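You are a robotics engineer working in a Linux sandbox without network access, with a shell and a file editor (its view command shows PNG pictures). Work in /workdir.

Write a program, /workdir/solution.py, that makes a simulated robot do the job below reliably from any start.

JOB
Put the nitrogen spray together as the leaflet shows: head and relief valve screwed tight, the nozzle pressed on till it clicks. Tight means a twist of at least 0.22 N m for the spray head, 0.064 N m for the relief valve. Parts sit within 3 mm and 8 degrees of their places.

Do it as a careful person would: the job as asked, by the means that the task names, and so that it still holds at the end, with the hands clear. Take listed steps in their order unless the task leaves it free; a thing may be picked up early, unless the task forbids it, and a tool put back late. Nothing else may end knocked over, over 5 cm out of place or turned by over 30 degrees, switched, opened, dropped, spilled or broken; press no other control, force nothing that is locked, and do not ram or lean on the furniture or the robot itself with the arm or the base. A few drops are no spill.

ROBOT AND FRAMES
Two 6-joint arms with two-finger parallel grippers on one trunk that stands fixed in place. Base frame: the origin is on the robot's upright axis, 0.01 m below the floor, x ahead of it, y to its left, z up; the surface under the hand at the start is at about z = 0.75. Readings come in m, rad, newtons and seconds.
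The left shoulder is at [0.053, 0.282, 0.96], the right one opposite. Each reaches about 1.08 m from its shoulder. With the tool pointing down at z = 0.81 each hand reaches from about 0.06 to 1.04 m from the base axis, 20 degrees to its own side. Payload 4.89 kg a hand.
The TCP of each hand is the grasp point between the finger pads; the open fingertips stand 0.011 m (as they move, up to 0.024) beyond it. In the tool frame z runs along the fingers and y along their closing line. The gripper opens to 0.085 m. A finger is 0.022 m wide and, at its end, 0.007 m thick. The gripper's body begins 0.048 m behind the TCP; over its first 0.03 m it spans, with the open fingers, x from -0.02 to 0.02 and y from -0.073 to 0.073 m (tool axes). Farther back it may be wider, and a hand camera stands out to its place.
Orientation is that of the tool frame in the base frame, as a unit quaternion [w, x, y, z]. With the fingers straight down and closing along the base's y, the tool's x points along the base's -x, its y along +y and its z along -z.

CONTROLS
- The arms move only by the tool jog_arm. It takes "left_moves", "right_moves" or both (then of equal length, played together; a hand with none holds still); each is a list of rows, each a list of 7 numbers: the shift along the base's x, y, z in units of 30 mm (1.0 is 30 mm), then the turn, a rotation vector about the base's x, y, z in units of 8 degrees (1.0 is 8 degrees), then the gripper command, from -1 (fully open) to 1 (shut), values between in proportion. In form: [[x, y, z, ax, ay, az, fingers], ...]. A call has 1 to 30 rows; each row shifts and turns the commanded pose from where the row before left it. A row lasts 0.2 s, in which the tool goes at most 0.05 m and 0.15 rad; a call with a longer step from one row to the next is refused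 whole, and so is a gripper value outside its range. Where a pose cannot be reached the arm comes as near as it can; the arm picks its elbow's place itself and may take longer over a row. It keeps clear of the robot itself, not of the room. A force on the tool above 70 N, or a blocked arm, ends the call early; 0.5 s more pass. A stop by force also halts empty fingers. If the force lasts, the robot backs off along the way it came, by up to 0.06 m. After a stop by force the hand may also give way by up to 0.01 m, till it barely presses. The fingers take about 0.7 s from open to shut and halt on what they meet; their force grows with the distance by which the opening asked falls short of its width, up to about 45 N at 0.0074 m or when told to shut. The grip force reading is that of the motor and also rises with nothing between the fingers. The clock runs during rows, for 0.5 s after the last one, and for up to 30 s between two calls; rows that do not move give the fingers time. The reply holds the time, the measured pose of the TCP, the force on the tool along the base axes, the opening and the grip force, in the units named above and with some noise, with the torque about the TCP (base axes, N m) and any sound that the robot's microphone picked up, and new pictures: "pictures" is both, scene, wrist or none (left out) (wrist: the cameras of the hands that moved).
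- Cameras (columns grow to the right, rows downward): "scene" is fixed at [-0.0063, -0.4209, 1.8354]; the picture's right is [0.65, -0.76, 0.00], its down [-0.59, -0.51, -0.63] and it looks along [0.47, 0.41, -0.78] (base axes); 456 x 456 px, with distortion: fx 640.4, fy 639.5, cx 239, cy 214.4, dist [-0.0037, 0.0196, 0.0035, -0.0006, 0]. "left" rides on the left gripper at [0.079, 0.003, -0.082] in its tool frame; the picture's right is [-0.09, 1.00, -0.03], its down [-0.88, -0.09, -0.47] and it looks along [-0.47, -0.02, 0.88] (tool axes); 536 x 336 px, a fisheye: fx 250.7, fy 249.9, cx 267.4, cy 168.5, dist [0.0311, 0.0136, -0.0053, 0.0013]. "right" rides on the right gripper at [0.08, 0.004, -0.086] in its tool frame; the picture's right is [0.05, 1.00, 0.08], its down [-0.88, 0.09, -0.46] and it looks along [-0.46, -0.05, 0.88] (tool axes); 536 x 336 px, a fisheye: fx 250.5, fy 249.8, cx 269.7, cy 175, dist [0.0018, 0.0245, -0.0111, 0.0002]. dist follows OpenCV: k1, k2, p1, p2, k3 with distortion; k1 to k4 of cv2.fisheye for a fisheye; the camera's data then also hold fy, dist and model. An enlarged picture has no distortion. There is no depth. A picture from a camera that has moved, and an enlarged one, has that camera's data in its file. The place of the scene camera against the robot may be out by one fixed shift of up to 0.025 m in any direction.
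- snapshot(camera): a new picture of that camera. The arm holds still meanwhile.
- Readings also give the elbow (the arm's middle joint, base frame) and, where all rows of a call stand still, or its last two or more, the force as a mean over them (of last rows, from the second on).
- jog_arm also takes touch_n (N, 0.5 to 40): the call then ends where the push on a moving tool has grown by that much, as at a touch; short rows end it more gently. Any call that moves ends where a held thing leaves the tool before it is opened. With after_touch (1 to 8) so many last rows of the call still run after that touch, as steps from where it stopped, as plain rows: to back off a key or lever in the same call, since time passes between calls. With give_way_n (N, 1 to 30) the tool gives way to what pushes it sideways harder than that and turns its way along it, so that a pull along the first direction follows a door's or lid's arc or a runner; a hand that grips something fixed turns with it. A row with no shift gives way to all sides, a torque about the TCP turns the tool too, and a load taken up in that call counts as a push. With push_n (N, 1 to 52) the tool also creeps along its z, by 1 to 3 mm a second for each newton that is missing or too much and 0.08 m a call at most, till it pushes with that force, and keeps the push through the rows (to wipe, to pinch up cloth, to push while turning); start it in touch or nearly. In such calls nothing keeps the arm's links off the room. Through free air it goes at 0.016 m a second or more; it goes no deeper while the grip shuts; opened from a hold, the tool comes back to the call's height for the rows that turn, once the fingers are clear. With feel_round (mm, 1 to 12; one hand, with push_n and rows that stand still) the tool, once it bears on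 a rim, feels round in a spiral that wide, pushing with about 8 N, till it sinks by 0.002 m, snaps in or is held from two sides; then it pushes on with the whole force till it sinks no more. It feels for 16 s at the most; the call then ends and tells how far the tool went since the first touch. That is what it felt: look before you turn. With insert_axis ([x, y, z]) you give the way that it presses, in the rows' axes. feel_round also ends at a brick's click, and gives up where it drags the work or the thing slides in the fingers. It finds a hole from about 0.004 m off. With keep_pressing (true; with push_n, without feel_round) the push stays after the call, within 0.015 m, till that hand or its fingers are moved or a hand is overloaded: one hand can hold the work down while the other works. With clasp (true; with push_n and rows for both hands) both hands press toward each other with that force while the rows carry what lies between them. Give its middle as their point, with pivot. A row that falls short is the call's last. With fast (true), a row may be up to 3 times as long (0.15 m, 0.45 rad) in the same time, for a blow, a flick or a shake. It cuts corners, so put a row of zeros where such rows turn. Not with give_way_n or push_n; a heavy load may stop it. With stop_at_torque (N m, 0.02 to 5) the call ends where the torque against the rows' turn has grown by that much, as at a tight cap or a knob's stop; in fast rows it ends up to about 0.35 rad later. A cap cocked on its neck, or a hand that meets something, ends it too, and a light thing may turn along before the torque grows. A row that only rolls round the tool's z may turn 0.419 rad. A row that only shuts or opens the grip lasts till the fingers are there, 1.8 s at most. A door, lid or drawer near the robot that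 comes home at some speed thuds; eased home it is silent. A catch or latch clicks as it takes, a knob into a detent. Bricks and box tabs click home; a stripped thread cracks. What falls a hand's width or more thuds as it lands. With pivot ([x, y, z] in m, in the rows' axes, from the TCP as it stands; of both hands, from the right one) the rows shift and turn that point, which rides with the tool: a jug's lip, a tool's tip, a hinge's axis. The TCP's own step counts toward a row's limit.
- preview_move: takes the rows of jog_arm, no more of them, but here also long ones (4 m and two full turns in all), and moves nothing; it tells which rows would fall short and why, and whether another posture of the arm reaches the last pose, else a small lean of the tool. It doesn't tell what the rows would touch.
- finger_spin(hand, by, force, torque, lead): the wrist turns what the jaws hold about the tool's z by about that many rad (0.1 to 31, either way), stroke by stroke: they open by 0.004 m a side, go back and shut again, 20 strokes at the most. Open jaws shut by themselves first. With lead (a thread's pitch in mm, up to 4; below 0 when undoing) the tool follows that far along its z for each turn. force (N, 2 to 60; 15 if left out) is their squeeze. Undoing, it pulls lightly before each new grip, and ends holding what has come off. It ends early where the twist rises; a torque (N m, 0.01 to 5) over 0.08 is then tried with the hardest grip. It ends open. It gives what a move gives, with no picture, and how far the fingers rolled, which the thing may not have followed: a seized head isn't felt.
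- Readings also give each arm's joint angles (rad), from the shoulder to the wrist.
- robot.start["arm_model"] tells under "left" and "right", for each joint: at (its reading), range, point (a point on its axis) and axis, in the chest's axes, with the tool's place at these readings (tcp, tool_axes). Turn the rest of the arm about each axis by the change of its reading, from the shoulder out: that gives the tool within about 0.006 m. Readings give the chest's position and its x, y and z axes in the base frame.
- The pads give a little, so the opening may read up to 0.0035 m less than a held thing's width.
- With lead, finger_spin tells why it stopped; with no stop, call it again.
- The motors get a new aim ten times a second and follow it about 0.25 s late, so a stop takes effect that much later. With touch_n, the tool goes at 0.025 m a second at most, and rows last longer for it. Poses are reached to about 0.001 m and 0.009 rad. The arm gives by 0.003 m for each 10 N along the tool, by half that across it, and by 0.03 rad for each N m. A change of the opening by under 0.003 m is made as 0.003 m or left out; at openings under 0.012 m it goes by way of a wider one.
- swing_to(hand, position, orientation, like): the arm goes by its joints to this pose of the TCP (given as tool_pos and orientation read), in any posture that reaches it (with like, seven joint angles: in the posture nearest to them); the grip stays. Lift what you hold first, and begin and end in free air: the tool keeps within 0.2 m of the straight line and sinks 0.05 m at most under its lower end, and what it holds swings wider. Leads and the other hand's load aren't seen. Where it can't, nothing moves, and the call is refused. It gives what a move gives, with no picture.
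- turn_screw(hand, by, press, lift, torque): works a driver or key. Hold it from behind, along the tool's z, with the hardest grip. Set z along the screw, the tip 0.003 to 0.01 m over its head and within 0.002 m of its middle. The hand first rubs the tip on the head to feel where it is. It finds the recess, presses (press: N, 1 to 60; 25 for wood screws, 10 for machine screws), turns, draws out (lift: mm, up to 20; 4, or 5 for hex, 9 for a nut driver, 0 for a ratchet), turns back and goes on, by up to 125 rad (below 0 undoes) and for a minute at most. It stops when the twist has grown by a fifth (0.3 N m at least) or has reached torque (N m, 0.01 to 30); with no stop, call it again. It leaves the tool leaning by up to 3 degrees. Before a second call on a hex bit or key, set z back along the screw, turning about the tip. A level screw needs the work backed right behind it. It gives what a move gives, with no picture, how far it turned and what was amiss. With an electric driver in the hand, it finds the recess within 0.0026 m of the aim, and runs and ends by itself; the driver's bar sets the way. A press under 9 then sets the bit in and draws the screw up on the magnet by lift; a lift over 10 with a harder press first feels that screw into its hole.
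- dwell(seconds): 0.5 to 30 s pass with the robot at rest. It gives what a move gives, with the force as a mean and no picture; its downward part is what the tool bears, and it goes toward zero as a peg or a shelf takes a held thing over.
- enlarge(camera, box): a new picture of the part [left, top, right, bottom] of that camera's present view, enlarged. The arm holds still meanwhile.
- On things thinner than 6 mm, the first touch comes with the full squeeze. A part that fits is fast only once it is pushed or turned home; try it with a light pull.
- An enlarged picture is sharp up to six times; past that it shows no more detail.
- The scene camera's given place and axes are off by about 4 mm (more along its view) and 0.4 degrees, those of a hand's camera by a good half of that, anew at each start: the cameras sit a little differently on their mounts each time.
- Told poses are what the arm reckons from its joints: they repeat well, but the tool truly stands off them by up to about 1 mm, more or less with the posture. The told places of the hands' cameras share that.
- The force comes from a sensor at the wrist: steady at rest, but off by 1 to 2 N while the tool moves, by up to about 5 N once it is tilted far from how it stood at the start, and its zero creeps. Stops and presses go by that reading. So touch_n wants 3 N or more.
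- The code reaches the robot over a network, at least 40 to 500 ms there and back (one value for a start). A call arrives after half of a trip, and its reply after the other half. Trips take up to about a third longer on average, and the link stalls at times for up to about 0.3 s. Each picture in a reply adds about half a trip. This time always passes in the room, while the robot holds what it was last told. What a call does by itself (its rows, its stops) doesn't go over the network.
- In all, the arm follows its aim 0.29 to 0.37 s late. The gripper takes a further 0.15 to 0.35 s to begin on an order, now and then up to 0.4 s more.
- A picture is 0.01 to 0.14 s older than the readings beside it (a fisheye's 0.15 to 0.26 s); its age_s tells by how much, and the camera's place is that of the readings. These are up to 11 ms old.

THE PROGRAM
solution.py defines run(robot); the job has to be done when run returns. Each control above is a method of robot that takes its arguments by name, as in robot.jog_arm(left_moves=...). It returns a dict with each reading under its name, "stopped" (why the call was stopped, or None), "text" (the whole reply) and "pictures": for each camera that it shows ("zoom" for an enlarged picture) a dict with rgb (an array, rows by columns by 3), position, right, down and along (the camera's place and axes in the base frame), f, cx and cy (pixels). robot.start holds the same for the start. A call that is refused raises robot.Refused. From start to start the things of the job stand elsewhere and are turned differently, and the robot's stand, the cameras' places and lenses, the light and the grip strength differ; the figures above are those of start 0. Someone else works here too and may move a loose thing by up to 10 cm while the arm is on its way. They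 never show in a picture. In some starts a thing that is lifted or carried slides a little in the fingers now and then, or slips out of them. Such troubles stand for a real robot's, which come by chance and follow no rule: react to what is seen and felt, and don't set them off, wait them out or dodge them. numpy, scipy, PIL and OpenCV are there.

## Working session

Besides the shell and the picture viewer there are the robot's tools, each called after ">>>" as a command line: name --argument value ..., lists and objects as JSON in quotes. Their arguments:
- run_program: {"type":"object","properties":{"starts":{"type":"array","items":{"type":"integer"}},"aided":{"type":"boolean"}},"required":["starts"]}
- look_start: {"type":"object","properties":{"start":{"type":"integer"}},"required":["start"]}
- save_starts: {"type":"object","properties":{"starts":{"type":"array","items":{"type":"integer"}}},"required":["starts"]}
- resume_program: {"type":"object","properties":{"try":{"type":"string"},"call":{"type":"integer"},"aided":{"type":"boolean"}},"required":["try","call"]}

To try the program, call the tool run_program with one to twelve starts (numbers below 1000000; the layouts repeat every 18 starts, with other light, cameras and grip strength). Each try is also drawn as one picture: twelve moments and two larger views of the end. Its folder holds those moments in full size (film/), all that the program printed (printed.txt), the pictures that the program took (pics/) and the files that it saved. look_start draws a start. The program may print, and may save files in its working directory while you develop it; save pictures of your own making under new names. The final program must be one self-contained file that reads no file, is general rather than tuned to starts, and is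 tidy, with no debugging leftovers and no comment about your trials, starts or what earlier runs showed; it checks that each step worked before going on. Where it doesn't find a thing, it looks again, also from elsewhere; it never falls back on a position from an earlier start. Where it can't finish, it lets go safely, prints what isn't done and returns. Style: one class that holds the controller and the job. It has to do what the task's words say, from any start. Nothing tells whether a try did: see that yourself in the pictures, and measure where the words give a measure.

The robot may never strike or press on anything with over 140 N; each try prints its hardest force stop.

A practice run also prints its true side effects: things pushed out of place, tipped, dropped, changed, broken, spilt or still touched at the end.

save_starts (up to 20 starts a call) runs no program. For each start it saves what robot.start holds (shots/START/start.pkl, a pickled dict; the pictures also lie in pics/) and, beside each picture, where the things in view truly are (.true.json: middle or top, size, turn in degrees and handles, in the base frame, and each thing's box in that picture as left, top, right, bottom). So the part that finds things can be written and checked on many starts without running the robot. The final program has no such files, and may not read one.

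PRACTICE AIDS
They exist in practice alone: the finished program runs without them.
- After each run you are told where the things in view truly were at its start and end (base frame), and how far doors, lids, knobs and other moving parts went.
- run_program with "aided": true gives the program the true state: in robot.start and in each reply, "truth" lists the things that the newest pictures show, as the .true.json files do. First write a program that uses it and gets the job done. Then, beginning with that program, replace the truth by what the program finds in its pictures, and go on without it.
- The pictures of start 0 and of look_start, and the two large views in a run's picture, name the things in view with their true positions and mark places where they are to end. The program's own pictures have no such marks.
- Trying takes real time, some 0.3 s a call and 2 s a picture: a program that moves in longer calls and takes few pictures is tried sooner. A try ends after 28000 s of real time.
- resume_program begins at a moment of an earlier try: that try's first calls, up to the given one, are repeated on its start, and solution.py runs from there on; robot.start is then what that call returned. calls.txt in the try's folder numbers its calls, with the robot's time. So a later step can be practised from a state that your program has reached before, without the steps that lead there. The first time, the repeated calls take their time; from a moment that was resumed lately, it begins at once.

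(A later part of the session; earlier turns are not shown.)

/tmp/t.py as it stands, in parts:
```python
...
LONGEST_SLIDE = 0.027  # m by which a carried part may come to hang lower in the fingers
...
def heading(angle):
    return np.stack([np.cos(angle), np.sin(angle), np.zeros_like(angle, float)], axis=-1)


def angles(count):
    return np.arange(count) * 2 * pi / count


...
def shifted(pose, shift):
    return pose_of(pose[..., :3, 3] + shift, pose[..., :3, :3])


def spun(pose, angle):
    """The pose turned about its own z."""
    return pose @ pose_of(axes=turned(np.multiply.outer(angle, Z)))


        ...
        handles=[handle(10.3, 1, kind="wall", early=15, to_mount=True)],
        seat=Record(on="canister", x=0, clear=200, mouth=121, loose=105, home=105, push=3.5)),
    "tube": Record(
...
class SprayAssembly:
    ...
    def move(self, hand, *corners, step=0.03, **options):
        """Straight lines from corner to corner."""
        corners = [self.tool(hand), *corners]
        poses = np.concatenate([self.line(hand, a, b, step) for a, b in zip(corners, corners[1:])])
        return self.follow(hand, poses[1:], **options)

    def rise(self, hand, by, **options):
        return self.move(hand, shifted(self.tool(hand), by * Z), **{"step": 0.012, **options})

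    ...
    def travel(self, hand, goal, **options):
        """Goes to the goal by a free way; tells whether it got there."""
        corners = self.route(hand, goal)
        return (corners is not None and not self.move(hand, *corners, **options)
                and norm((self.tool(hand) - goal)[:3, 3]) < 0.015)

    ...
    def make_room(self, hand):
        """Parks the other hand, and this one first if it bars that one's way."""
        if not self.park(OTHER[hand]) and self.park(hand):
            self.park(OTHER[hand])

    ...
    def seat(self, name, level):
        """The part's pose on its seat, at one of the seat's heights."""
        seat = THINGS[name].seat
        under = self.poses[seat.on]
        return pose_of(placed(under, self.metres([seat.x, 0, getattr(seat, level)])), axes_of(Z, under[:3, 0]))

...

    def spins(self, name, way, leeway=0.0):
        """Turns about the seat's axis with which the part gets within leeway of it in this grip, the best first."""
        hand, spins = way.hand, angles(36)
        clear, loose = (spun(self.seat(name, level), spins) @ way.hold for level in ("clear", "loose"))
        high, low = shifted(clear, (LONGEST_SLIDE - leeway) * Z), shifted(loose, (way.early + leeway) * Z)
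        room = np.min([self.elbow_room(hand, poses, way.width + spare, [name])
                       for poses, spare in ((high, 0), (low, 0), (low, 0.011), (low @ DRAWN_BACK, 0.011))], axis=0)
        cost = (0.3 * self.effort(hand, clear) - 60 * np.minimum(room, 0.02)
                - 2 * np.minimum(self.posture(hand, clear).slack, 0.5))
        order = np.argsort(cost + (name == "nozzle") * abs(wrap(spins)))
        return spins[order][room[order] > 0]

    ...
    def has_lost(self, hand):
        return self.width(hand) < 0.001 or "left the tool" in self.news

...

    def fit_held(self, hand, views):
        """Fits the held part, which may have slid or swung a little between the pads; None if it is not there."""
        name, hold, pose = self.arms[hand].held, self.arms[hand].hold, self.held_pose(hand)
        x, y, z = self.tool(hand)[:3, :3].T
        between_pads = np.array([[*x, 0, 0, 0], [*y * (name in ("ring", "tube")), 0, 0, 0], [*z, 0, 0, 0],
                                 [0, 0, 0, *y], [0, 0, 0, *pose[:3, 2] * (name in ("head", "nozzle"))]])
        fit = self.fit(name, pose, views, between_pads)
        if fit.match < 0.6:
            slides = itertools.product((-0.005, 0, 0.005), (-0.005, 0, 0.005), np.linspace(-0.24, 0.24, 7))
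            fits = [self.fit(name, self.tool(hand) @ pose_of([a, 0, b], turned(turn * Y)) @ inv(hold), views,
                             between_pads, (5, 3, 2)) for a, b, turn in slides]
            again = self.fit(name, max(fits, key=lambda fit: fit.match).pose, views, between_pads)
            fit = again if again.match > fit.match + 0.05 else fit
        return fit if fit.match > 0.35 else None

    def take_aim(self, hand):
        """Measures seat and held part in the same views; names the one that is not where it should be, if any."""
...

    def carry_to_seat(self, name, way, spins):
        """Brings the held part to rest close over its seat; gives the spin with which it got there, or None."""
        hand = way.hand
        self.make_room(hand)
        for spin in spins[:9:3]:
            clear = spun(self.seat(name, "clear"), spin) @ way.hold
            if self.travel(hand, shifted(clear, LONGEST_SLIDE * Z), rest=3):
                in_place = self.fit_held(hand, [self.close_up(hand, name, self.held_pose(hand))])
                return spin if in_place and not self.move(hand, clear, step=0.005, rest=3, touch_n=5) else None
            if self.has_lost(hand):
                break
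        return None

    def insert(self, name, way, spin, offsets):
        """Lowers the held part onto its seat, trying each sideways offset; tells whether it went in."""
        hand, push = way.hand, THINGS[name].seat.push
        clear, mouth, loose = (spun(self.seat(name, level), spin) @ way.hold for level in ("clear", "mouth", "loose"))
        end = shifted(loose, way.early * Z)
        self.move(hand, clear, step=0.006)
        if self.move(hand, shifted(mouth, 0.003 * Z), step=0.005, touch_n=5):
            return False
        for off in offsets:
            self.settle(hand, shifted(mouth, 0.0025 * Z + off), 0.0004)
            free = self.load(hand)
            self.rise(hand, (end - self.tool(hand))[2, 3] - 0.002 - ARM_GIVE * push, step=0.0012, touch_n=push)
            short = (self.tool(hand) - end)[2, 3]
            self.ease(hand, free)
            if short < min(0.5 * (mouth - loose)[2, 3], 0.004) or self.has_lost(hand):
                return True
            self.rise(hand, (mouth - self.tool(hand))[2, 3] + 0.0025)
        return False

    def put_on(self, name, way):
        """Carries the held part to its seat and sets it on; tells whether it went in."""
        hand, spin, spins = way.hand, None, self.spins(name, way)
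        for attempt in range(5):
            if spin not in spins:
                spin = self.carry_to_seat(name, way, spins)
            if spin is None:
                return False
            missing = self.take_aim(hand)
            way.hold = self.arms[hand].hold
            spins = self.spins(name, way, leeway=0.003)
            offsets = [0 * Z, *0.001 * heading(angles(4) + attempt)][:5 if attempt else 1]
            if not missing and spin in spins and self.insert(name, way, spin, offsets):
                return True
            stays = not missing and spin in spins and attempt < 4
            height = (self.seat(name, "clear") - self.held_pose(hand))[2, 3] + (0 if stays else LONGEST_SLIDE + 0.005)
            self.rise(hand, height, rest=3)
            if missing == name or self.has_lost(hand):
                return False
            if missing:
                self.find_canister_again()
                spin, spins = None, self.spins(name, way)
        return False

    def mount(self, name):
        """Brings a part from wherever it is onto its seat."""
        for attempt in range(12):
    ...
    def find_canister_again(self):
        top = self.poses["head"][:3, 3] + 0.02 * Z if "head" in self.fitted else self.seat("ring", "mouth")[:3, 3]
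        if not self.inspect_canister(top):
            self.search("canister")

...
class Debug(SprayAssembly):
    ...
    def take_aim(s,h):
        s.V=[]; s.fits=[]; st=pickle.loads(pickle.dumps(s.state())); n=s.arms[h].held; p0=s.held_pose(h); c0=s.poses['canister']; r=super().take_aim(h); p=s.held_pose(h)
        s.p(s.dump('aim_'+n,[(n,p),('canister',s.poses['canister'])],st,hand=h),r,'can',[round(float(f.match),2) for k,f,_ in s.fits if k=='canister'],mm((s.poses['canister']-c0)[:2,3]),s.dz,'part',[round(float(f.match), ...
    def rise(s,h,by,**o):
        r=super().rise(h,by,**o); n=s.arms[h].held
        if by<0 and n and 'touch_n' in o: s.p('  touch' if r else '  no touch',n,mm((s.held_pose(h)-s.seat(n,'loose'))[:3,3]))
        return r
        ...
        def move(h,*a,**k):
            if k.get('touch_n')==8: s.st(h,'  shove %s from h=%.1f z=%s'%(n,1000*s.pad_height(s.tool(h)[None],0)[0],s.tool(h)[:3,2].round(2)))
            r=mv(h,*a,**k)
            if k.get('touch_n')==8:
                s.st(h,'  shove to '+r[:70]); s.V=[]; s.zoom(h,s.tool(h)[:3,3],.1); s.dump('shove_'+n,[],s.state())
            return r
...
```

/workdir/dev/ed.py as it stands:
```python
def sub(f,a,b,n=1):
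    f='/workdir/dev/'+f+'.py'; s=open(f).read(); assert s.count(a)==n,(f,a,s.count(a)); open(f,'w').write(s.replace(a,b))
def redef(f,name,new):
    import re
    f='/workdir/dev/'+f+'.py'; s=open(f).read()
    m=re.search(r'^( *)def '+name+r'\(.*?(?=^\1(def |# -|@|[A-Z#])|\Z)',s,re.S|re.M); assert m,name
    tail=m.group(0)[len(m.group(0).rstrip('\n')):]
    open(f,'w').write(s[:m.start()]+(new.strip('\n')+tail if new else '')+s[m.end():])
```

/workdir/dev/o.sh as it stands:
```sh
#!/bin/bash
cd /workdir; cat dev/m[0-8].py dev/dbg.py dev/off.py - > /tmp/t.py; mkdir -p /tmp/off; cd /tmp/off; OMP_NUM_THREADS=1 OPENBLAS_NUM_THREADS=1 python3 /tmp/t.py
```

```bash
cd /workdir/dev; python3 - <<'E'
from ed import *
redef('m4','carry_to_seat','''
    def carry_to_seat(self, name, way, spins):
        """Brings the held part to rest well over its seat; gives the spin with which it got there, or None."""
        self.make_room(way.hand)
        for spin in spins[:9:3]:
            if self.travel(way.hand, shifted(self.over_seat(name, way, spin), LONGEST_SLIDE * Z), rest=3):
                return spin
            if self.has_lost(way.hand):
                break
        return None
''')
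redef('m4','put_on','''
    def put_on(self, name, way):
        """Carries the held part to its seat, aims from high and from close, and sets it on; tells if it went in."""
        hand, spin, spins = way.hand, None, self.spins(name, way)
        for attempt in range(7):
            close = spin in spins
            spin = spin if close else self.carry_to_seat(name, way, spins)
            if spin is None:
                return False
            missing = self.take_aim(hand)
            way.hold = self.arms[hand].hold
            spins = self.spins(name, way, leeway=0.003)
            if not missing and spin in spins and attempt < 6:
                offsets = [0 * Z, *0.001 * heading(angles(4) + attempt)][:5 if attempt > 1 else 1]
                if close and self.insert(name, way, spin, offsets):
                    return True
                self.move(hand, self.over_seat(name, way, spin), step=0.005, rest=3, touch_n=5)
            elif close:
                self.rise(hand, LONGEST_SLIDE)
            if missing == name or self.has_lost(hand):
                return False
            if missing:
                self.find_canister_again()
                spin, spins = None, self.spins(name, way)
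        return False
''')
sub('m4','''    def spins(self, name, way, leeway=0.0):''','''    def over_seat(self, name, way, spin, level="clear"):
        """The tool's pose when the part, in this grip and so far turned, is at one of its seat's heights."""
        return spun(self.seat(name, level), spin) @ way.hold

    def spins(self, name, way, leeway=0.0):''')
sub('m4','''(spun(self.seat(name, level), spins) @ way.hold for''','''(self.over_seat(name, way, spins, level) for''')
sub('m4','''(spun(self.seat(name, level), spin) @ way.hold for''','''(self.over_seat(name, way, spin, level) for''')
sub('m0','clear=200, mouth=121','clear=195, mouth=121')
redef('dbg','fit_held','')
E
cat m[0-9].py | awk 'length>120{print length": "$0}'; time (cat mc.py; echo "mc([231,230,263,379,386,394]+list(range(100)))") | ./o.sh
```

```text
231 Traceback (most recent call last):
  File "/tmp/t.py", line 1478, in put_on
    missing = self.take_aim(hand)
  File "/tmp/t.py", line 1765, in take_aim
    s.p(s.dump('aim_'+n,[(n,p),('canister',s.poses['canister'])],st,hand=h),r,'can',[round(float(f.match),2) for k,f,_ in s.fits if k=='canister'],mm((s.poses['canister']-c0)[:2,3]),s.dz,'part',[round(float(f.match),2) for k,f,full in s.fits if k==n and full],mm((p-p0)[:3,3]@s.tool(h)[:3,:3]),'%.1fdeg'%np.degrees(norm(turn_between(p,p0)))); return r
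                                                                                                                                                                                      ^^^^
AttributeError: 'Debug' object has no attribute 'dz'
 0 0 0 0
230 Traceback (most recent call last):
  File "/tmp/t.py", line 1478, in put_on
    missing = self.take_aim(hand)
  File "/tmp/t.py", line 1765, in take_aim
    s.p(s.dump('aim_'+n,[(n,p),('canister',s.poses['canister'])],st,hand=h),r,'can',[round(float(f.match),2) for k,f,_ in s.fits if k=='canister'],mm((s.poses['canister']-c0)[:2,3]),s.dz,'part',[round(float(f.match),2) for k,f,full in s.fits if k==n and full],mm((p-p0)[:3,3]@s.tool(h)[:3,:3]),'%.1fdeg'%np.degrees(norm(turn_between(p,p0)))); return r
                                                                                                                                                                                      ^^^^
AttributeError: 'Debug' object has no attribute 'dz'
 0 0 0 0
263 Traceback (most recent call last):
  File "/tmp/t.py", line 1478, in put_on
    missing = self.take_aim(hand)
  File "/tmp/t.py", line 1765, in take_aim
    s.p(s.dump('aim_'+n,[(n,p),('canister',s.poses['canister'])],st,hand=h),r,'can',[round(float(f.match),2) for k,f,_ in s.fits if k=='canister'],mm((s.poses['canister']-c0)[:2,3]),s.dz,'part',[round(float(f.match),2) for k,f,full in s.fits if k==n and full],mm((p-p0)[:3,3]@s.tool(h)[:3,:3]),'%.1fdeg'%np.degrees(norm(turn_between(p,p0)))); return r
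                                                                                                                                                                                      ^^^^
AttributeError: 'Debug' object has no attribute 'dz'
 0 0 0 0
379 Traceback (most recent call last):
  File "/tmp/t.py", line 1478, in put_on
    missing = self.take_aim(hand)
  File "/tmp/t.py", line 1765, in take_aim
    s.p(s.dump('aim_'+n,[(n,p),('canister',s.poses['canister'])],st,hand=h),r,'can',[round(float(f.match),2) for k,f,_ in s.fits if k=='canister'],mm((s.poses['canister']-c0)[:2,3]),s.dz,'part',[round(float(f.match),2) for k,f,full in s.fits if k==n and full],mm((p-p0)[:3,3]@s.tool(h)[:3,:3]),'%.1fdeg'%np.degrees(norm(turn_between(p,p0)))); return r
                                                                                                                                                                                      ^^^^
AttributeError: 'Debug' object has no attribute 'dz'
 0 0 0 0
386 Traceback (most recent call last):
  File "/tmp/t.py", line 1478, in put_on
    missing = self.take_aim(hand)
  File "/tmp/t.py", line 1765, in take_aim
    s.p(s.dump('aim_'+n,[(n,p),('canister',s.poses['canister'])],st,hand=h),r,'can',[round(float(f.match),2) for k,f,_ in s.fits if k=='canister'],mm((s.poses['canister']-c0)[:2,3]),s.dz,'part',[round(float(f.match),2) for k,f,full in s.fits if k==n and full],mm((p-p0)[:3,3]@s.tool(h)[:3,:3]),'%.1fdeg'%np.degrees(norm(turn_between(p,p0)))); return r
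                                                                                                                                                                                      ^^^^
AttributeError: 'Debug' object has no attribute 'dz'
 0 0 0 0
394 Traceback (most recent call last):
  File "/tmp/t.py", line 1478, in put_on
    missing = self.take_aim(hand)
  File "/tmp/t.py", line 1765, in take_aim
    s.p(s.dump('aim_'+n,[(n,p),('canister',s.poses['canister'])],st,hand=h),r,'can',[round(float(f.match),2) for k,f,_ in s.fits if k=='canister'],mm((s.poses['canister']-c0)[:2,3]),s.dz,'part',[round(float(f.match),2) for k,f,full in s.fits if k==n and full],mm((p-p0)[:3,3]@s.tool(h)[:3,:3]),'%.1fdeg'%np.degrees(norm(turn_between(p,p0)))); return r
                                                                                                                                                                                      ^^^^
AttributeError: 'Debug' object has no attribute 'dz'
 0 0 0 0
0 Traceback (most recent call last):
  File "/tmp/t.py", line 1478, in put_on
    missing = self.take_aim(hand)
  File "/tmp/t.py", line 1765, in take_aim
    s.p(s.dump('aim_'+n,[(n,p),('canister',s.poses['canister'])],st,hand=h),r,'can',[round(float(f.match),2) for k,f,_ in s.fits if k=='canister'],mm((s.poses['canister']-c0)[:2,3]),s.dz,'part',[round(float(f.match),2) for k,f,full in s.fits if k==n and full],mm((p-p0)[:3,3]@s.tool(h)[:3,:3]),'%.1fdeg'%np.degrees(norm(turn_between(p,p0)))); return r
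                                                                                                                                                                                      ^^^^
AttributeError: 'Debug' object has no attribute 'dz'
 0 0 0 0
1 Traceback (most recent call last):
  File "/tmp/t.py", line 1478, in put_on
    missing = self.take_aim(hand)
  File "/tmp/t.py", line 1765, in take_aim
    s.p(s.dump('aim_'+n,[(n,p),('canister',s.poses['canister'])],st,hand=h),r,'can',[round(float(f.match),2) for k,f,_ in s.fits if k=='canister'],mm((s.poses['canister']-c0)[:2,3]),s.dz,'part',[round(float(f.match),2) for k,f,full in s.fits if k==n and full],mm((p-p0)[:3,3]@s.tool(h)[:3,:3]),'%.1fdeg'%np.degrees(norm(turn_between(p,p0)))); return r
                                                                                                                                                                                      ^^^^
AttributeError: 'Debug' object has no attribute 'dz'
 0 0 0 0
2 Traceback (most recent call last):
  File "/tmp/t.py", line 1478, in put_on
    missing = self.take_aim(hand)
  File "/tmp/t.py", line 1765, in take_aim
    s.p(s.dump('aim_'+n,[(n,p),('canister',s.poses['canister'])],st,hand=h),r,'can',[round(float(f.match),2) for k,f,_ in s.fits if k=='canister'],mm((s.poses['canister']-c0)[:2,3]),s.dz,'part',[round(float(f.match),2) for k,f,full in s.fits if k==n and full],mm((p-p0)[:3,3]@s.tool(h)[:3,:3]),'%.1fdeg'%np.degrees(norm(turn_between(p,p0)))); return r
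                                                                                                                                                                                      ^^^^
AttributeError: 'Debug' object has no attribute 'dz'
 0 0 0 0
3 Traceback (most recent call last):
  File "/tmp/t.py", line 1478, in put_on
    missing = self.take_aim(hand)
  File "/tmp/t.py", line 1765, in take_aim
    s.p(s.dump('aim_'+n,[(n,p),('canister',s.poses['canister'])],st,hand=h),r,'can',[round(float(f.match),2) for k,f,_ in s.fits if k=='canister'],mm((s.poses['canister']-c0)[:2,3]),s.dz,'part',[round(float(f.match),2) for k,f,full in s.fits if k==n and full],mm((p-p0)[:3,3]@s.tool(h)[:3,:3]),'%.1fdeg'%np.degrees(norm(turn_between(p,p0)))); return r
                                                                                                                                                                                      ^^^^
AttributeError: 'Debug' object has no attribute 'dz'
 0 0 0 0
5 Traceback (most recent call last):
  File "/tmp/t.py", line 1478, in put_on
    missing = self.take_aim(hand)
  File "/tmp/t.py", line 1765, in take_aim
    s.p(s.dump('aim_'+n,[(n,p),('canister',s.poses['canister'])],st,hand=h),r,'can',[round(float(f.match),2) for k,f,_ in s.fits if k=='canister'],mm((s.poses['canister']-c0)[:2,3]),s.dz,'part',[round(float(f.match),2) for k,f,full in s.fits if k==n and full],mm((p-p0)[:3,3]@s.tool(h)[:3,:3]),'%.1fdeg'%np.degrees(norm(turn_between(p,p0)))); return r
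                                                                                                                                                                                      ^^^^
AttributeError: 'Debug' object has no attribute 'dz'
 0 0 0 0
4 Traceback (most recent call last):
  File "/tmp/t.py", line 1478, in put_on
    missing = self.take_aim(hand)
  File "/tmp/t.py", line 1765, in take_aim
    s.p(s.dump('aim_'+n,[(n,p),('canister',s.poses['canister'])],st,hand=h),r,'can',[round(float(f.match),2) for k,f,_ in s.fits if k=='canister'],mm((s.poses['canister']-c0)[:2,3]),s.dz,'part',[round(float(f.match),2) for k,f,full in s.fits if k==n and full],mm((p-p0)[:3,3]@s.tool(h)[:3,:3]),'%.1fdeg'%np.degrees(norm(turn_between(p,p0)))); return r
                                                                                                                                                                                      ^^^^
AttributeError: 'Debug' object has no attribute 'dz'
 0 0 0 0
6 Traceback (most recent call last):
  File "/tmp/t.py", line 1478, in put_on
    missing = self.take_aim(hand)
  File "/tmp/t.py", line 1765, in take_aim
    s.p(s.dump('aim_'+n,[(n,p),('canister',s.poses['canister'])],st,hand=h),r,'can',[round(float(f.match),2) for k,f,_ in s.fits if k=='canister'],mm((s.poses['canister']-c0)[:2,3]),s.dz,'part',[round(float(f.match),2) for k,f,full in s.fits if k==n and full],mm((p-p0)[:3,3]@s.tool(h)[:3,:3]),'%.1fdeg'%np.degrees(norm(turn_between(p,p0)))); return r
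                                                                                                                                                                                      ^^^^
AttributeError: 'Debug' object has no attribute 'dz'
 0 0 0 0
7 Traceback (most recent call last):
  File "/tmp/t.py", line 1478, in put_on
    missing = self.take_aim(hand)
  File "/tmp/t.py", line 1765, in take_aim
    s.p(s.dump('aim_'+n,[(n,p),('canister',s.poses['canister'])],st,hand=h),r,'can',[round(float(f.match),2) for k,f,_ in s.fits if k=='canister'],mm((s.poses['canister']-c0)[:2,3]),s.dz,'part',[round(float(f.match),2) for k,f,full in s.fits if k==n and full],mm((p-p0)[:3,3]@s.tool(h)[:3,:3]),'%.1fdeg'%np.degrees(norm(turn_between(p,p0)))); return r
                                                                                                                                                                                      ^^^^
AttributeError: 'Debug' object has no attribute 'dz'
 0 0 0 0
8 Traceback (most recent call last):
  File "/tmp/t.py", line 1478, in put_on
    missing = self.take_aim(hand)
  File "/tmp/t.py", line 1765, in take_aim
    s.p(s.dump('aim_'+n,[(n,p),('canister',s.poses['canister'])],st,hand=h),r,'can',[round(float(f.match),2) for k,f,_ in s.fits if k=='canister'],mm((s.poses['canister']-c0)[:2,3]),s.dz,'part',[round(float(f.match),2) for k,f,full in s.fits if k==n and full],mm((p-p0)[:3,3]@s.tool(h)[:3,:3]),'%.1fdeg'%np.degrees(norm(turn_between(p,p0)))); return r
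                                                                                                                                                                                      ^^^^
AttributeError: 'Debug' object has no attribute 'dz'
 0 0 0 0
9 Traceback (most recent call last):
  File "/tmp/t.py", line 1478, in put_on
    missing = self.take_aim(hand)
  File "/tmp/t.py", line 1765, in take_aim
    s.p(s.dump('aim_'+n,[(n,p),('canister',s.poses['canister'])],st,hand=h),r,'can',[round(float(f.match),2) for k,f,_ in s.fits if k=='canister'],mm((s.poses['canister']-c0)[:2,3]),s.dz,'part',[round(float(f.match),2) for k,f,full in s.fits if k==n and full],mm((p-p0)[:3,3]@s.tool(h)[:3,:3]),'%.1fdeg'%np.degrees(norm(turn_between(p,p0)))); return r
                                                                                                                                                                                      ^^^^
AttributeError: 'Debug' object has no attribute 'dz'
 0 0 0 0
11 Traceback (most recent call last):
  File "/tmp/t.py", line 1478, in put_on
    missing = self.take_aim(hand)
  File "/tmp/t.py", line 1765, in take_aim
    s.p(s.dump('aim_'+n,[(n,p),('canister',s.poses['canister'])],st,hand=h),r,'can',[round(float(f.match),2) for k,f,_ in s.fits if k=='canister'],mm((s.poses['canister']-c0)[:2,3]),s.dz,'part',[round(float(f.match),2) for k,f,full in s.fits if k==n and full],mm((p-p0)[:3,3]@s.tool(h)[:3,:3]),'%.1fdeg'%np.degrees(norm(turn_between(p,p0)))); return r
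                                                                                                                                                                                      ^^^^
AttributeError: 'Debug' object has no attribute 'dz'
 0 0 0 0
10 Traceback (most recent call last):
  File "/tmp/t.py", line 1478, in put_on
    missing = self.take_aim(hand)
  File "/tmp/t.py", line 1765, in take_aim
    s.p(s.dump('aim_'+n,[(n,p),('canister',s.poses['canister'])],st,hand=h),r,'can',[round(float(f.match),2) for k,f,_ in s.fits if k=='canister'],mm((s.poses['canister']-c0)[:2,3]),s.dz,'part',[round(float(f.match),2) for k,f,full in s.fits if k==n and full],mm((p-p0)[:3,3]@s.tool(h)[:3,:3]),'%.1fdeg'%np.degrees(norm(turn_between(p,p0)))); return r
                                                                                                                                                                                      ^^^^
AttributeError: 'Debug' object has no attribute 'dz'
 0 0 0 0
12 Traceback (most recent call last):
  File "/tmp/t.py", line 1478, in put_on
    missing = self.take_aim(hand)
  File "/tmp/t.py", line 1765, in take_aim
    s.p(s.dump('aim_'+n,[(n,p),('canister',s.poses['canister'])],st,hand=h),r,'can',[round(float(f.match),2) for k,f,_ in s.fits if k=='canister'],mm((s.poses['canister']-c0)[:2,3]),s.dz,'part',[round(float(f.match),2) for k,f,full in s.fits if k==n and full],mm((p-p0)[:3,3]@s.tool(h)[:3,:3]),'%.1fdeg'%np.degrees(norm(turn_between(p,p0)))); return r
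                                                                                                                                                                                      ^^^^
AttributeError: 'Debug' object has no attribute 'dz'
 0 0 0 0
13 Traceback (most recent call last):
  File "/tmp/t.py", line 1478, in put_on
    missing = self.take_aim(hand)
  File "/tmp/t.py", line 1765, in take_aim
    s.p(s.dump('aim_'+n,[(n,p),('canister',s.poses['canister'])],st,hand=h),r,'can',[round(float(f.match),2) for k,f,_ in s.fits if k=='canister'],mm((s.poses['canister']-c0)[:2,3]),s.dz,'part',[round(float(f.match),2) for k,f,full in s.fits if k==n and full],mm((p-p0)[:3,3]@s.tool(h)[:3,:3]),'%.1fdeg'%np.degrees(norm(turn_between(p,p0)))); return r
                                                                                                                                                                                      ^^^^
< truncated lines 159-693 >
...anister'],mm((s.poses['canister']-c0)[:2,3]),s.dz,'part',[round(float(f.match),2) for k,f,full in s.fits if k==n and full],mm((p-p0)[:3,3]@s.tool(h)[:3,:3]),'%.1fdeg'%np.degrees(norm(turn_between(p,p0)))); return r
                                                                                                                                                                                      ^^^^
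AttributeError: 'Debug' object has no attribute 'dz'
 0 0 0 0
81 Traceback (most recent call last):
  File "/tmp/t.py", line 1478, in put_on
    missing = self.take_aim(hand)
  File "/tmp/t.py", line 1765, in take_aim
    s.p(s.dump('aim_'+n,[(n,p),('canister',s.poses['canister'])],st,hand=h),r,'can',[round(float(f.match),2) for k,f,_ in s.fits if k=='canister'],mm((s.poses['canister']-c0)[:2,3]),s.dz,'part',[round(float(f.match),2) for k,f,full in s.fits if k==n and full],mm((p-p0)[:3,3]@s.tool(h)[:3,:3]),'%.1fdeg'%np.degrees(norm(turn_between(p,p0)))); return r
                                                                                                                                                                                      ^^^^
AttributeError: 'Debug' object has no attribute 'dz'
 0 0 0 0
82 Traceback (most recent call last):
  File "/tmp/t.py", line 1478, in put_on
    missing = self.take_aim(hand)
  File "/tmp/t.py", line 1765, in take_aim
    s.p(s.dump('aim_'+n,[(n,p),('canister',s.poses['canister'])],st,hand=h),r,'can',[round(float(f.match),2) for k,f,_ in s.fits if k=='canister'],mm((s.poses['canister']-c0)[:2,3]),s.dz,'part',[round(float(f.match),2) for k,f,full in s.fits if k==n and full],mm((p-p0)[:3,3]@s.tool(h)[:3,:3]),'%.1fdeg'%np.degrees(norm(turn_between(p,p0)))); return r
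                                                                                                                                                                                      ^^^^
AttributeError: 'Debug' object has no attribute 'dz'
 0 0 0 0
83 Traceback (most recent call last):
  File "/tmp/t.py", line 1478, in put_on
    missing = self.take_aim(hand)
  File "/tmp/t.py", line 1765, in take_aim
    s.p(s.dump('aim_'+n,[(n,p),('canister',s.poses['canister'])],st,hand=h),r,'can',[round(float(f.match),2) for k,f,_ in s.fits if k=='canister'],mm((s.poses['canister']-c0)[:2,3]),s.dz,'part',[round(float(f.match),2) for k,f,full in s.fits if k==n and full],mm((p-p0)[:3,3]@s.tool(h)[:3,:3]),'%.1fdeg'%np.degrees(norm(turn_between(p,p0)))); return r
                                                                                                                                                                                      ^^^^
AttributeError: 'Debug' object has no attribute 'dz'
 0 0 0 0
85 Traceback (most recent call last):
  File "/tmp/t.py", line 1478, in put_on
    missing = self.take_aim(hand)
  File "/tmp/t.py", line 1765, in take_aim
    s.p(s.dump('aim_'+n,[(n,p),('canister',s.poses['canister'])],st,hand=h),r,'can',[round(float(f.match),2) for k,f,_ in s.fits if k=='canister'],mm((s.poses['canister']-c0)[:2,3]),s.dz,'part',[round(float(f.match),2) for k,f,full in s.fits if k==n and full],mm((p-p0)[:3,3]@s.tool(h)[:3,:3]),'%.1fdeg'%np.degrees(norm(turn_between(p,p0)))); return r
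                                                                                                                                                                                      ^^^^
AttributeError: 'Debug' object has no attribute 'dz'
 0 0 0 0
84 Traceback (most recent call last):
  File "/tmp/t.py", line 1478, in put_on
    missing = self.take_aim(hand)
  File "/tmp/t.py", line 1765, in take_aim
    s.p(s.dump('aim_'+n,[(n,p),('canister',s.poses['canister'])],st,hand=h),r,'can',[round(float(f.match),2) for k,f,_ in s.fits if k=='canister'],mm((s.poses['canister']-c0)[:2,3]),s.dz,'part',[round(float(f.match),2) for k,f,full in s.fits if k==n and full],mm((p-p0)[:3,3]@s.tool(h)[:3,:3]),'%.1fdeg'%np.degrees(norm(turn_between(p,p0)))); return r
                                                                                                                                                                                      ^^^^
AttributeError: 'Debug' object has no attribute 'dz'
 0 0 0 1
86 Traceback (most recent call last):
  File "/tmp/t.py", line 1478, in put_on
    missing = self.take_aim(hand)
  File "/tmp/t.py", line 1765, in take_aim
    s.p(s.dump('aim_'+n,[(n,p),('canister',s.poses['canister'])],st,hand=h),r,'can',[round(float(f.match),2) for k,f,_ in s.fits if k=='canister'],mm((s.poses['canister']-c0)[:2,3]),s.dz,'part',[round(float(f.match),2) for k,f,full in s.fits if k==n and full],mm((p-p0)[:3,3]@s.tool(h)[:3,:3]),'%.1fdeg'%np.degrees(norm(turn_between(p,p0)))); return r
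                                                                                                                                                                                      ^^^^
AttributeError: 'Debug' object has no attribute 'dz'
 0 0 0 0
87 Traceback (most recent call last):
  File "/tmp/t.py", line 1478, in put_on
    missing = self.take_aim(hand)
  File "/tmp/t.py", line 1765, in take_aim
    s.p(s.dump('aim_'+n,[(n,p),('canister',s.poses['canister'])],st,hand=h),r,'can',[round(float(f.match),2) for k,f,_ in s.fits if k=='canister'],mm((s.poses['canister']-c0)[:2,3]),s.dz,'part',[round(float(f.match),2) for k,f,full in s.fits if k==n and full],mm((p-p0)[:3,3]@s.tool(h)[:3,:3]),'%.1fdeg'%np.degrees(norm(turn_between(p,p0)))); return r
                                                                                                                                                                                      ^^^^
AttributeError: 'Debug' object has no attribute 'dz'
 0 0 0 0
89 Traceback (most recent call last):
  File "/tmp/t.py", line 1478, in put_on
    missing = self.take_aim(hand)
  File "/tmp/t.py", line 1765, in take_aim
    s.p(s.dump('aim_'+n,[(n,p),('canister',s.poses['canister'])],st,hand=h),r,'can',[round(float(f.match),2) for k,f,_ in s.fits if k=='canister'],mm((s.poses['canister']-c0)[:2,3]),s.dz,'part',[round(float(f.match),2) for k,f,full in s.fits if k==n and full],mm((p-p0)[:3,3]@s.tool(h)[:3,:3]),'%.1fdeg'%np.degrees(norm(turn_between(p,p0)))); return r
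                                                                                                                                                                                      ^^^^
AttributeError: 'Debug' object has no attribute 'dz'
 0 0 0 0
88 Traceback (most recent call last):
  File "/tmp/t.py", line 1478, in put_on
    missing = self.take_aim(hand)
  File "/tmp/t.py", line 1765, in take_aim
    s.p(s.dump('aim_'+n,[(n,p),('canister',s.poses['canister'])],st,hand=h),r,'can',[round(float(f.match),2) for k,f,_ in s.fits if k=='canister'],mm((s.poses['canister']-c0)[:2,3]),s.dz,'part',[round(float(f.match),2) for k,f,full in s.fits if k==n and full],mm((p-p0)[:3,3]@s.tool(h)[:3,:3]),'%.1fdeg'%np.degrees(norm(turn_between(p,p0)))); return r
                                                                                                                                                                                      ^^^^
AttributeError: 'Debug' object has no attribute 'dz'
 0 0 0 1
90 Traceback (most recent call last):
  File "/tmp/t.py", line 1478, in put_on
    missing = self.take_aim(hand)
  File "/tmp/t.py", line 1765, in take_aim
    s.p(s.dump('aim_'+n,[(n,p),('canister',s.poses['canister'])],st,hand=h),r,'can',[round(float(f.match),2) for k,f,_ in s.fits if k=='canister'],mm((s.poses['canister']-c0)[:2,3]),s.dz,'part',[round(float(f.match),2) for k,f,full in s.fits if k==n and full],mm((p-p0)[:3,3]@s.tool(h)[:3,:3]),'%.1fdeg'%np.degrees(norm(turn_between(p,p0)))); return r
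                                                                                                                                                                                      ^^^^
AttributeError: 'Debug' object has no attribute 'dz'
 0 0 0 0
91 Traceback (most recent call last):
  File "/tmp/t.py", line 1478, in put_on
    missing = self.take_aim(hand)
  File "/tmp/t.py", line 1765, in take_aim
    s.p(s.dump('aim_'+n,[(n,p),('canister',s.poses['canister'])],st,hand=h),r,'can',[round(float(f.match),2) for k,f,_ in s.fits if k=='canister'],mm((s.poses['canister']-c0)[:2,3]),s.dz,'part',[round(float(f.match),2) for k,f,full in s.fits if k==n and full],mm((p-p0)[:3,3]@s.tool(h)[:3,:3]),'%.1fdeg'%np.degrees(norm(turn_between(p,p0)))); return r
                                                                                                                                                                                      ^^^^
AttributeError: 'Debug' object has no attribute 'dz'
 0 0 0 0
92 Traceback (most recent call last):
  File "/tmp/t.py", line 1478, in put_on
    missing = self.take_aim(hand)
  File "/tmp/t.py", line 1765, in take_aim
    s.p(s.dump('aim_'+n,[(n,p),('canister',s.poses['canister'])],st,hand=h),r,'can',[round(float(f.match),2) for k,f,_ in s.fits if k=='canister'],mm((s.poses['canister']-c0)[:2,3]),s.dz,'part',[round(float(f.match),2) for k,f,full in s.fits if k==n and full],mm((p-p0)[:3,3]@s.tool(h)[:3,:3]),'%.1fdeg'%np.degrees(norm(turn_between(p,p0)))); return r
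                                                                                                                                                                                      ^^^^
AttributeError: 'Debug' object has no attribute 'dz'
 0 0 0 0
94 Traceback (most recent call last):
  File "/tmp/t.py", line 1478, in put_on
    missing = self.take_aim(hand)
  File "/tmp/t.py", line 1765, in take_aim
    s.p(s.dump('aim_'+n,[(n,p),('canister',s.poses['canister'])],st,hand=h),r,'can',[round(float(f.match),2) for k,f,_ in s.fits if k=='canister'],mm((s.poses['canister']-c0)[:2,3]),s.dz,'part',[round(float(f.match),2) for k,f,full in s.fits if k==n and full],mm((p-p0)[:3,3]@s.tool(h)[:3,:3]),'%.1fdeg'%np.degrees(norm(turn_between(p,p0)))); return r
                                                                                                                                                                                      ^^^^
AttributeError: 'Debug' object has no attribute 'dz'
 0 0 0 0
93 Traceback (most recent call last):
  File "/tmp/t.py", line 1478, in put_on
    missing = self.take_aim(hand)
  File "/tmp/t.py", line 1765, in take_aim
    s.p(s.dump('aim_'+n,[(n,p),('canister',s.poses['canister'])],st,hand=h),r,'can',[round(float(f.match),2) for k,f,_ in s.fits if k=='canister'],mm((s.poses['canister']-c0)[:2,3]),s.dz,'part',[round(float(f.match),2) for k,f,full in s.fits if k==n and full],mm((p-p0)[:3,3]@s.tool(h)[:3,:3]),'%.1fdeg'%np.degrees(norm(turn_between(p,p0)))); return r
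                                                                                                                                                                                      ^^^^
AttributeError: 'Debug' object has no attribute 'dz'
 0 0 0 1
95 Traceback (most recent call last):
  File "/tmp/t.py", line 1478, in put_on
    missing = self.take_aim(hand)
  File "/tmp/t.py", line 1765, in take_aim
    s.p(s.dump('aim_'+n,[(n,p),('canister',s.poses['canister'])],st,hand=h),r,'can',[round(float(f.match),2) for k,f,_ in s.fits if k=='canister'],mm((s.poses['canister']-c0)[:2,3]),s.dz,'part',[round(float(f.match),2) for k,f,full in s.fits if k==n and full],mm((p-p0)[:3,3]@s.tool(h)[:3,:3]),'%.1fdeg'%np.degrees(norm(turn_between(p,p0)))); return r
                                                                                                                                                                                      ^^^^
AttributeError: 'Debug' object has no attribute 'dz'
 0 0 0 0
96 Traceback (most recent call last):
  File "/tmp/t.py", line 1478, in put_on
    missing = self.take_aim(hand)
  File "/tmp/t.py", line 1765, in take_aim
    s.p(s.dump('aim_'+n,[(n,p),('canister',s.poses['canister'])],st,hand=h),r,'can',[round(float(f.match),2) for k,f,_ in s.fits if k=='canister'],mm((s.poses['canister']-c0)[:2,3]),s.dz,'part',[round(float(f.match),2) for k,f,full in s.fits if k==n and full],mm((p-p0)[:3,3]@s.tool(h)[:3,:3]),'%.1fdeg'%np.degrees(norm(turn_between(p,p0)))); return r
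                                                                                                                                                                                      ^^^^
AttributeError: 'Debug' object has no attribute 'dz'
 0 0 0 1
97 Traceback (most recent call last):
  File "/tmp/t.py", line 1478, in put_on
    missing = self.take_aim(hand)
  File "/tmp/t.py", line 1765, in take_aim
    s.p(s.dump('aim_'+n,[(n,p),('canister',s.poses['canister'])],st,hand=h),r,'can',[round(float(f.match),2) for k,f,_ in s.fits if k=='canister'],mm((s.poses['canister']-c0)[:2,3]),s.dz,'part',[round(float(f.match),2) for k,f,full in s.fits if k==n and full],mm((p-p0)[:3,3]@s.tool(h)[:3,:3]),'%.1fdeg'%np.degrees(norm(turn_between(p,p0)))); return r
                                                                                                                                                                                      ^^^^
AttributeError: 'Debug' object has no attribute 'dz'
 0 0 0 0
98 Traceback (most recent call last):
  File "/tmp/t.py", line 1478, in put_on
    missing = self.take_aim(hand)
  File "/tmp/t.py", line 1765, in take_aim
    s.p(s.dump('aim_'+n,[(n,p),('canister',s.poses['canister'])],st,hand=h),r,'can',[round(float(f.match),2) for k,f,_ in s.fits if k=='canister'],mm((s.poses['canister']-c0)[:2,3]),s.dz,'part',[round(float(f.match),2) for k,f,full in s.fits if k==n and full],mm((p-p0)[:3,3]@s.tool(h)[:3,:3]),'%.1fdeg'%np.degrees(norm(turn_between(p,p0)))); return r
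                                                                                                                                                                                      ^^^^
AttributeError: 'Debug' object has no attribute 'dz'
 0 0 0 0
99 Traceback (most recent call last):
  File "/tmp/t.py", line 1478, in put_on
    missing = self.take_aim(hand)
  File "/tmp/t.py", line 1765, in take_aim
    s.p(s.dump('aim_'+n,[(n,p),('canister',s.poses['canister'])],st,hand=h),r,'can',[round(float(f.match),2) for k,f,_ in s.fits if k=='canister'],mm((s.poses['canister']-c0)[:2,3]),s.dz,'part',[round(float(f.match),2) for k,f,full in s.fits if k==n and full],mm((p-p0)[:3,3]@s.tool(h)[:3,:3]),'%.1fdeg'%np.degrees(norm(turn_between(p,p0)))); return r
                                                                                                                                                                                      ^^^^
AttributeError: 'Debug' object has no attribute 'dz'
 0 0 0 0
106 runs 106 failed 0 shoved [106]
real	0m20.295s
user	0m37.562s
sys	0m1.976s
```

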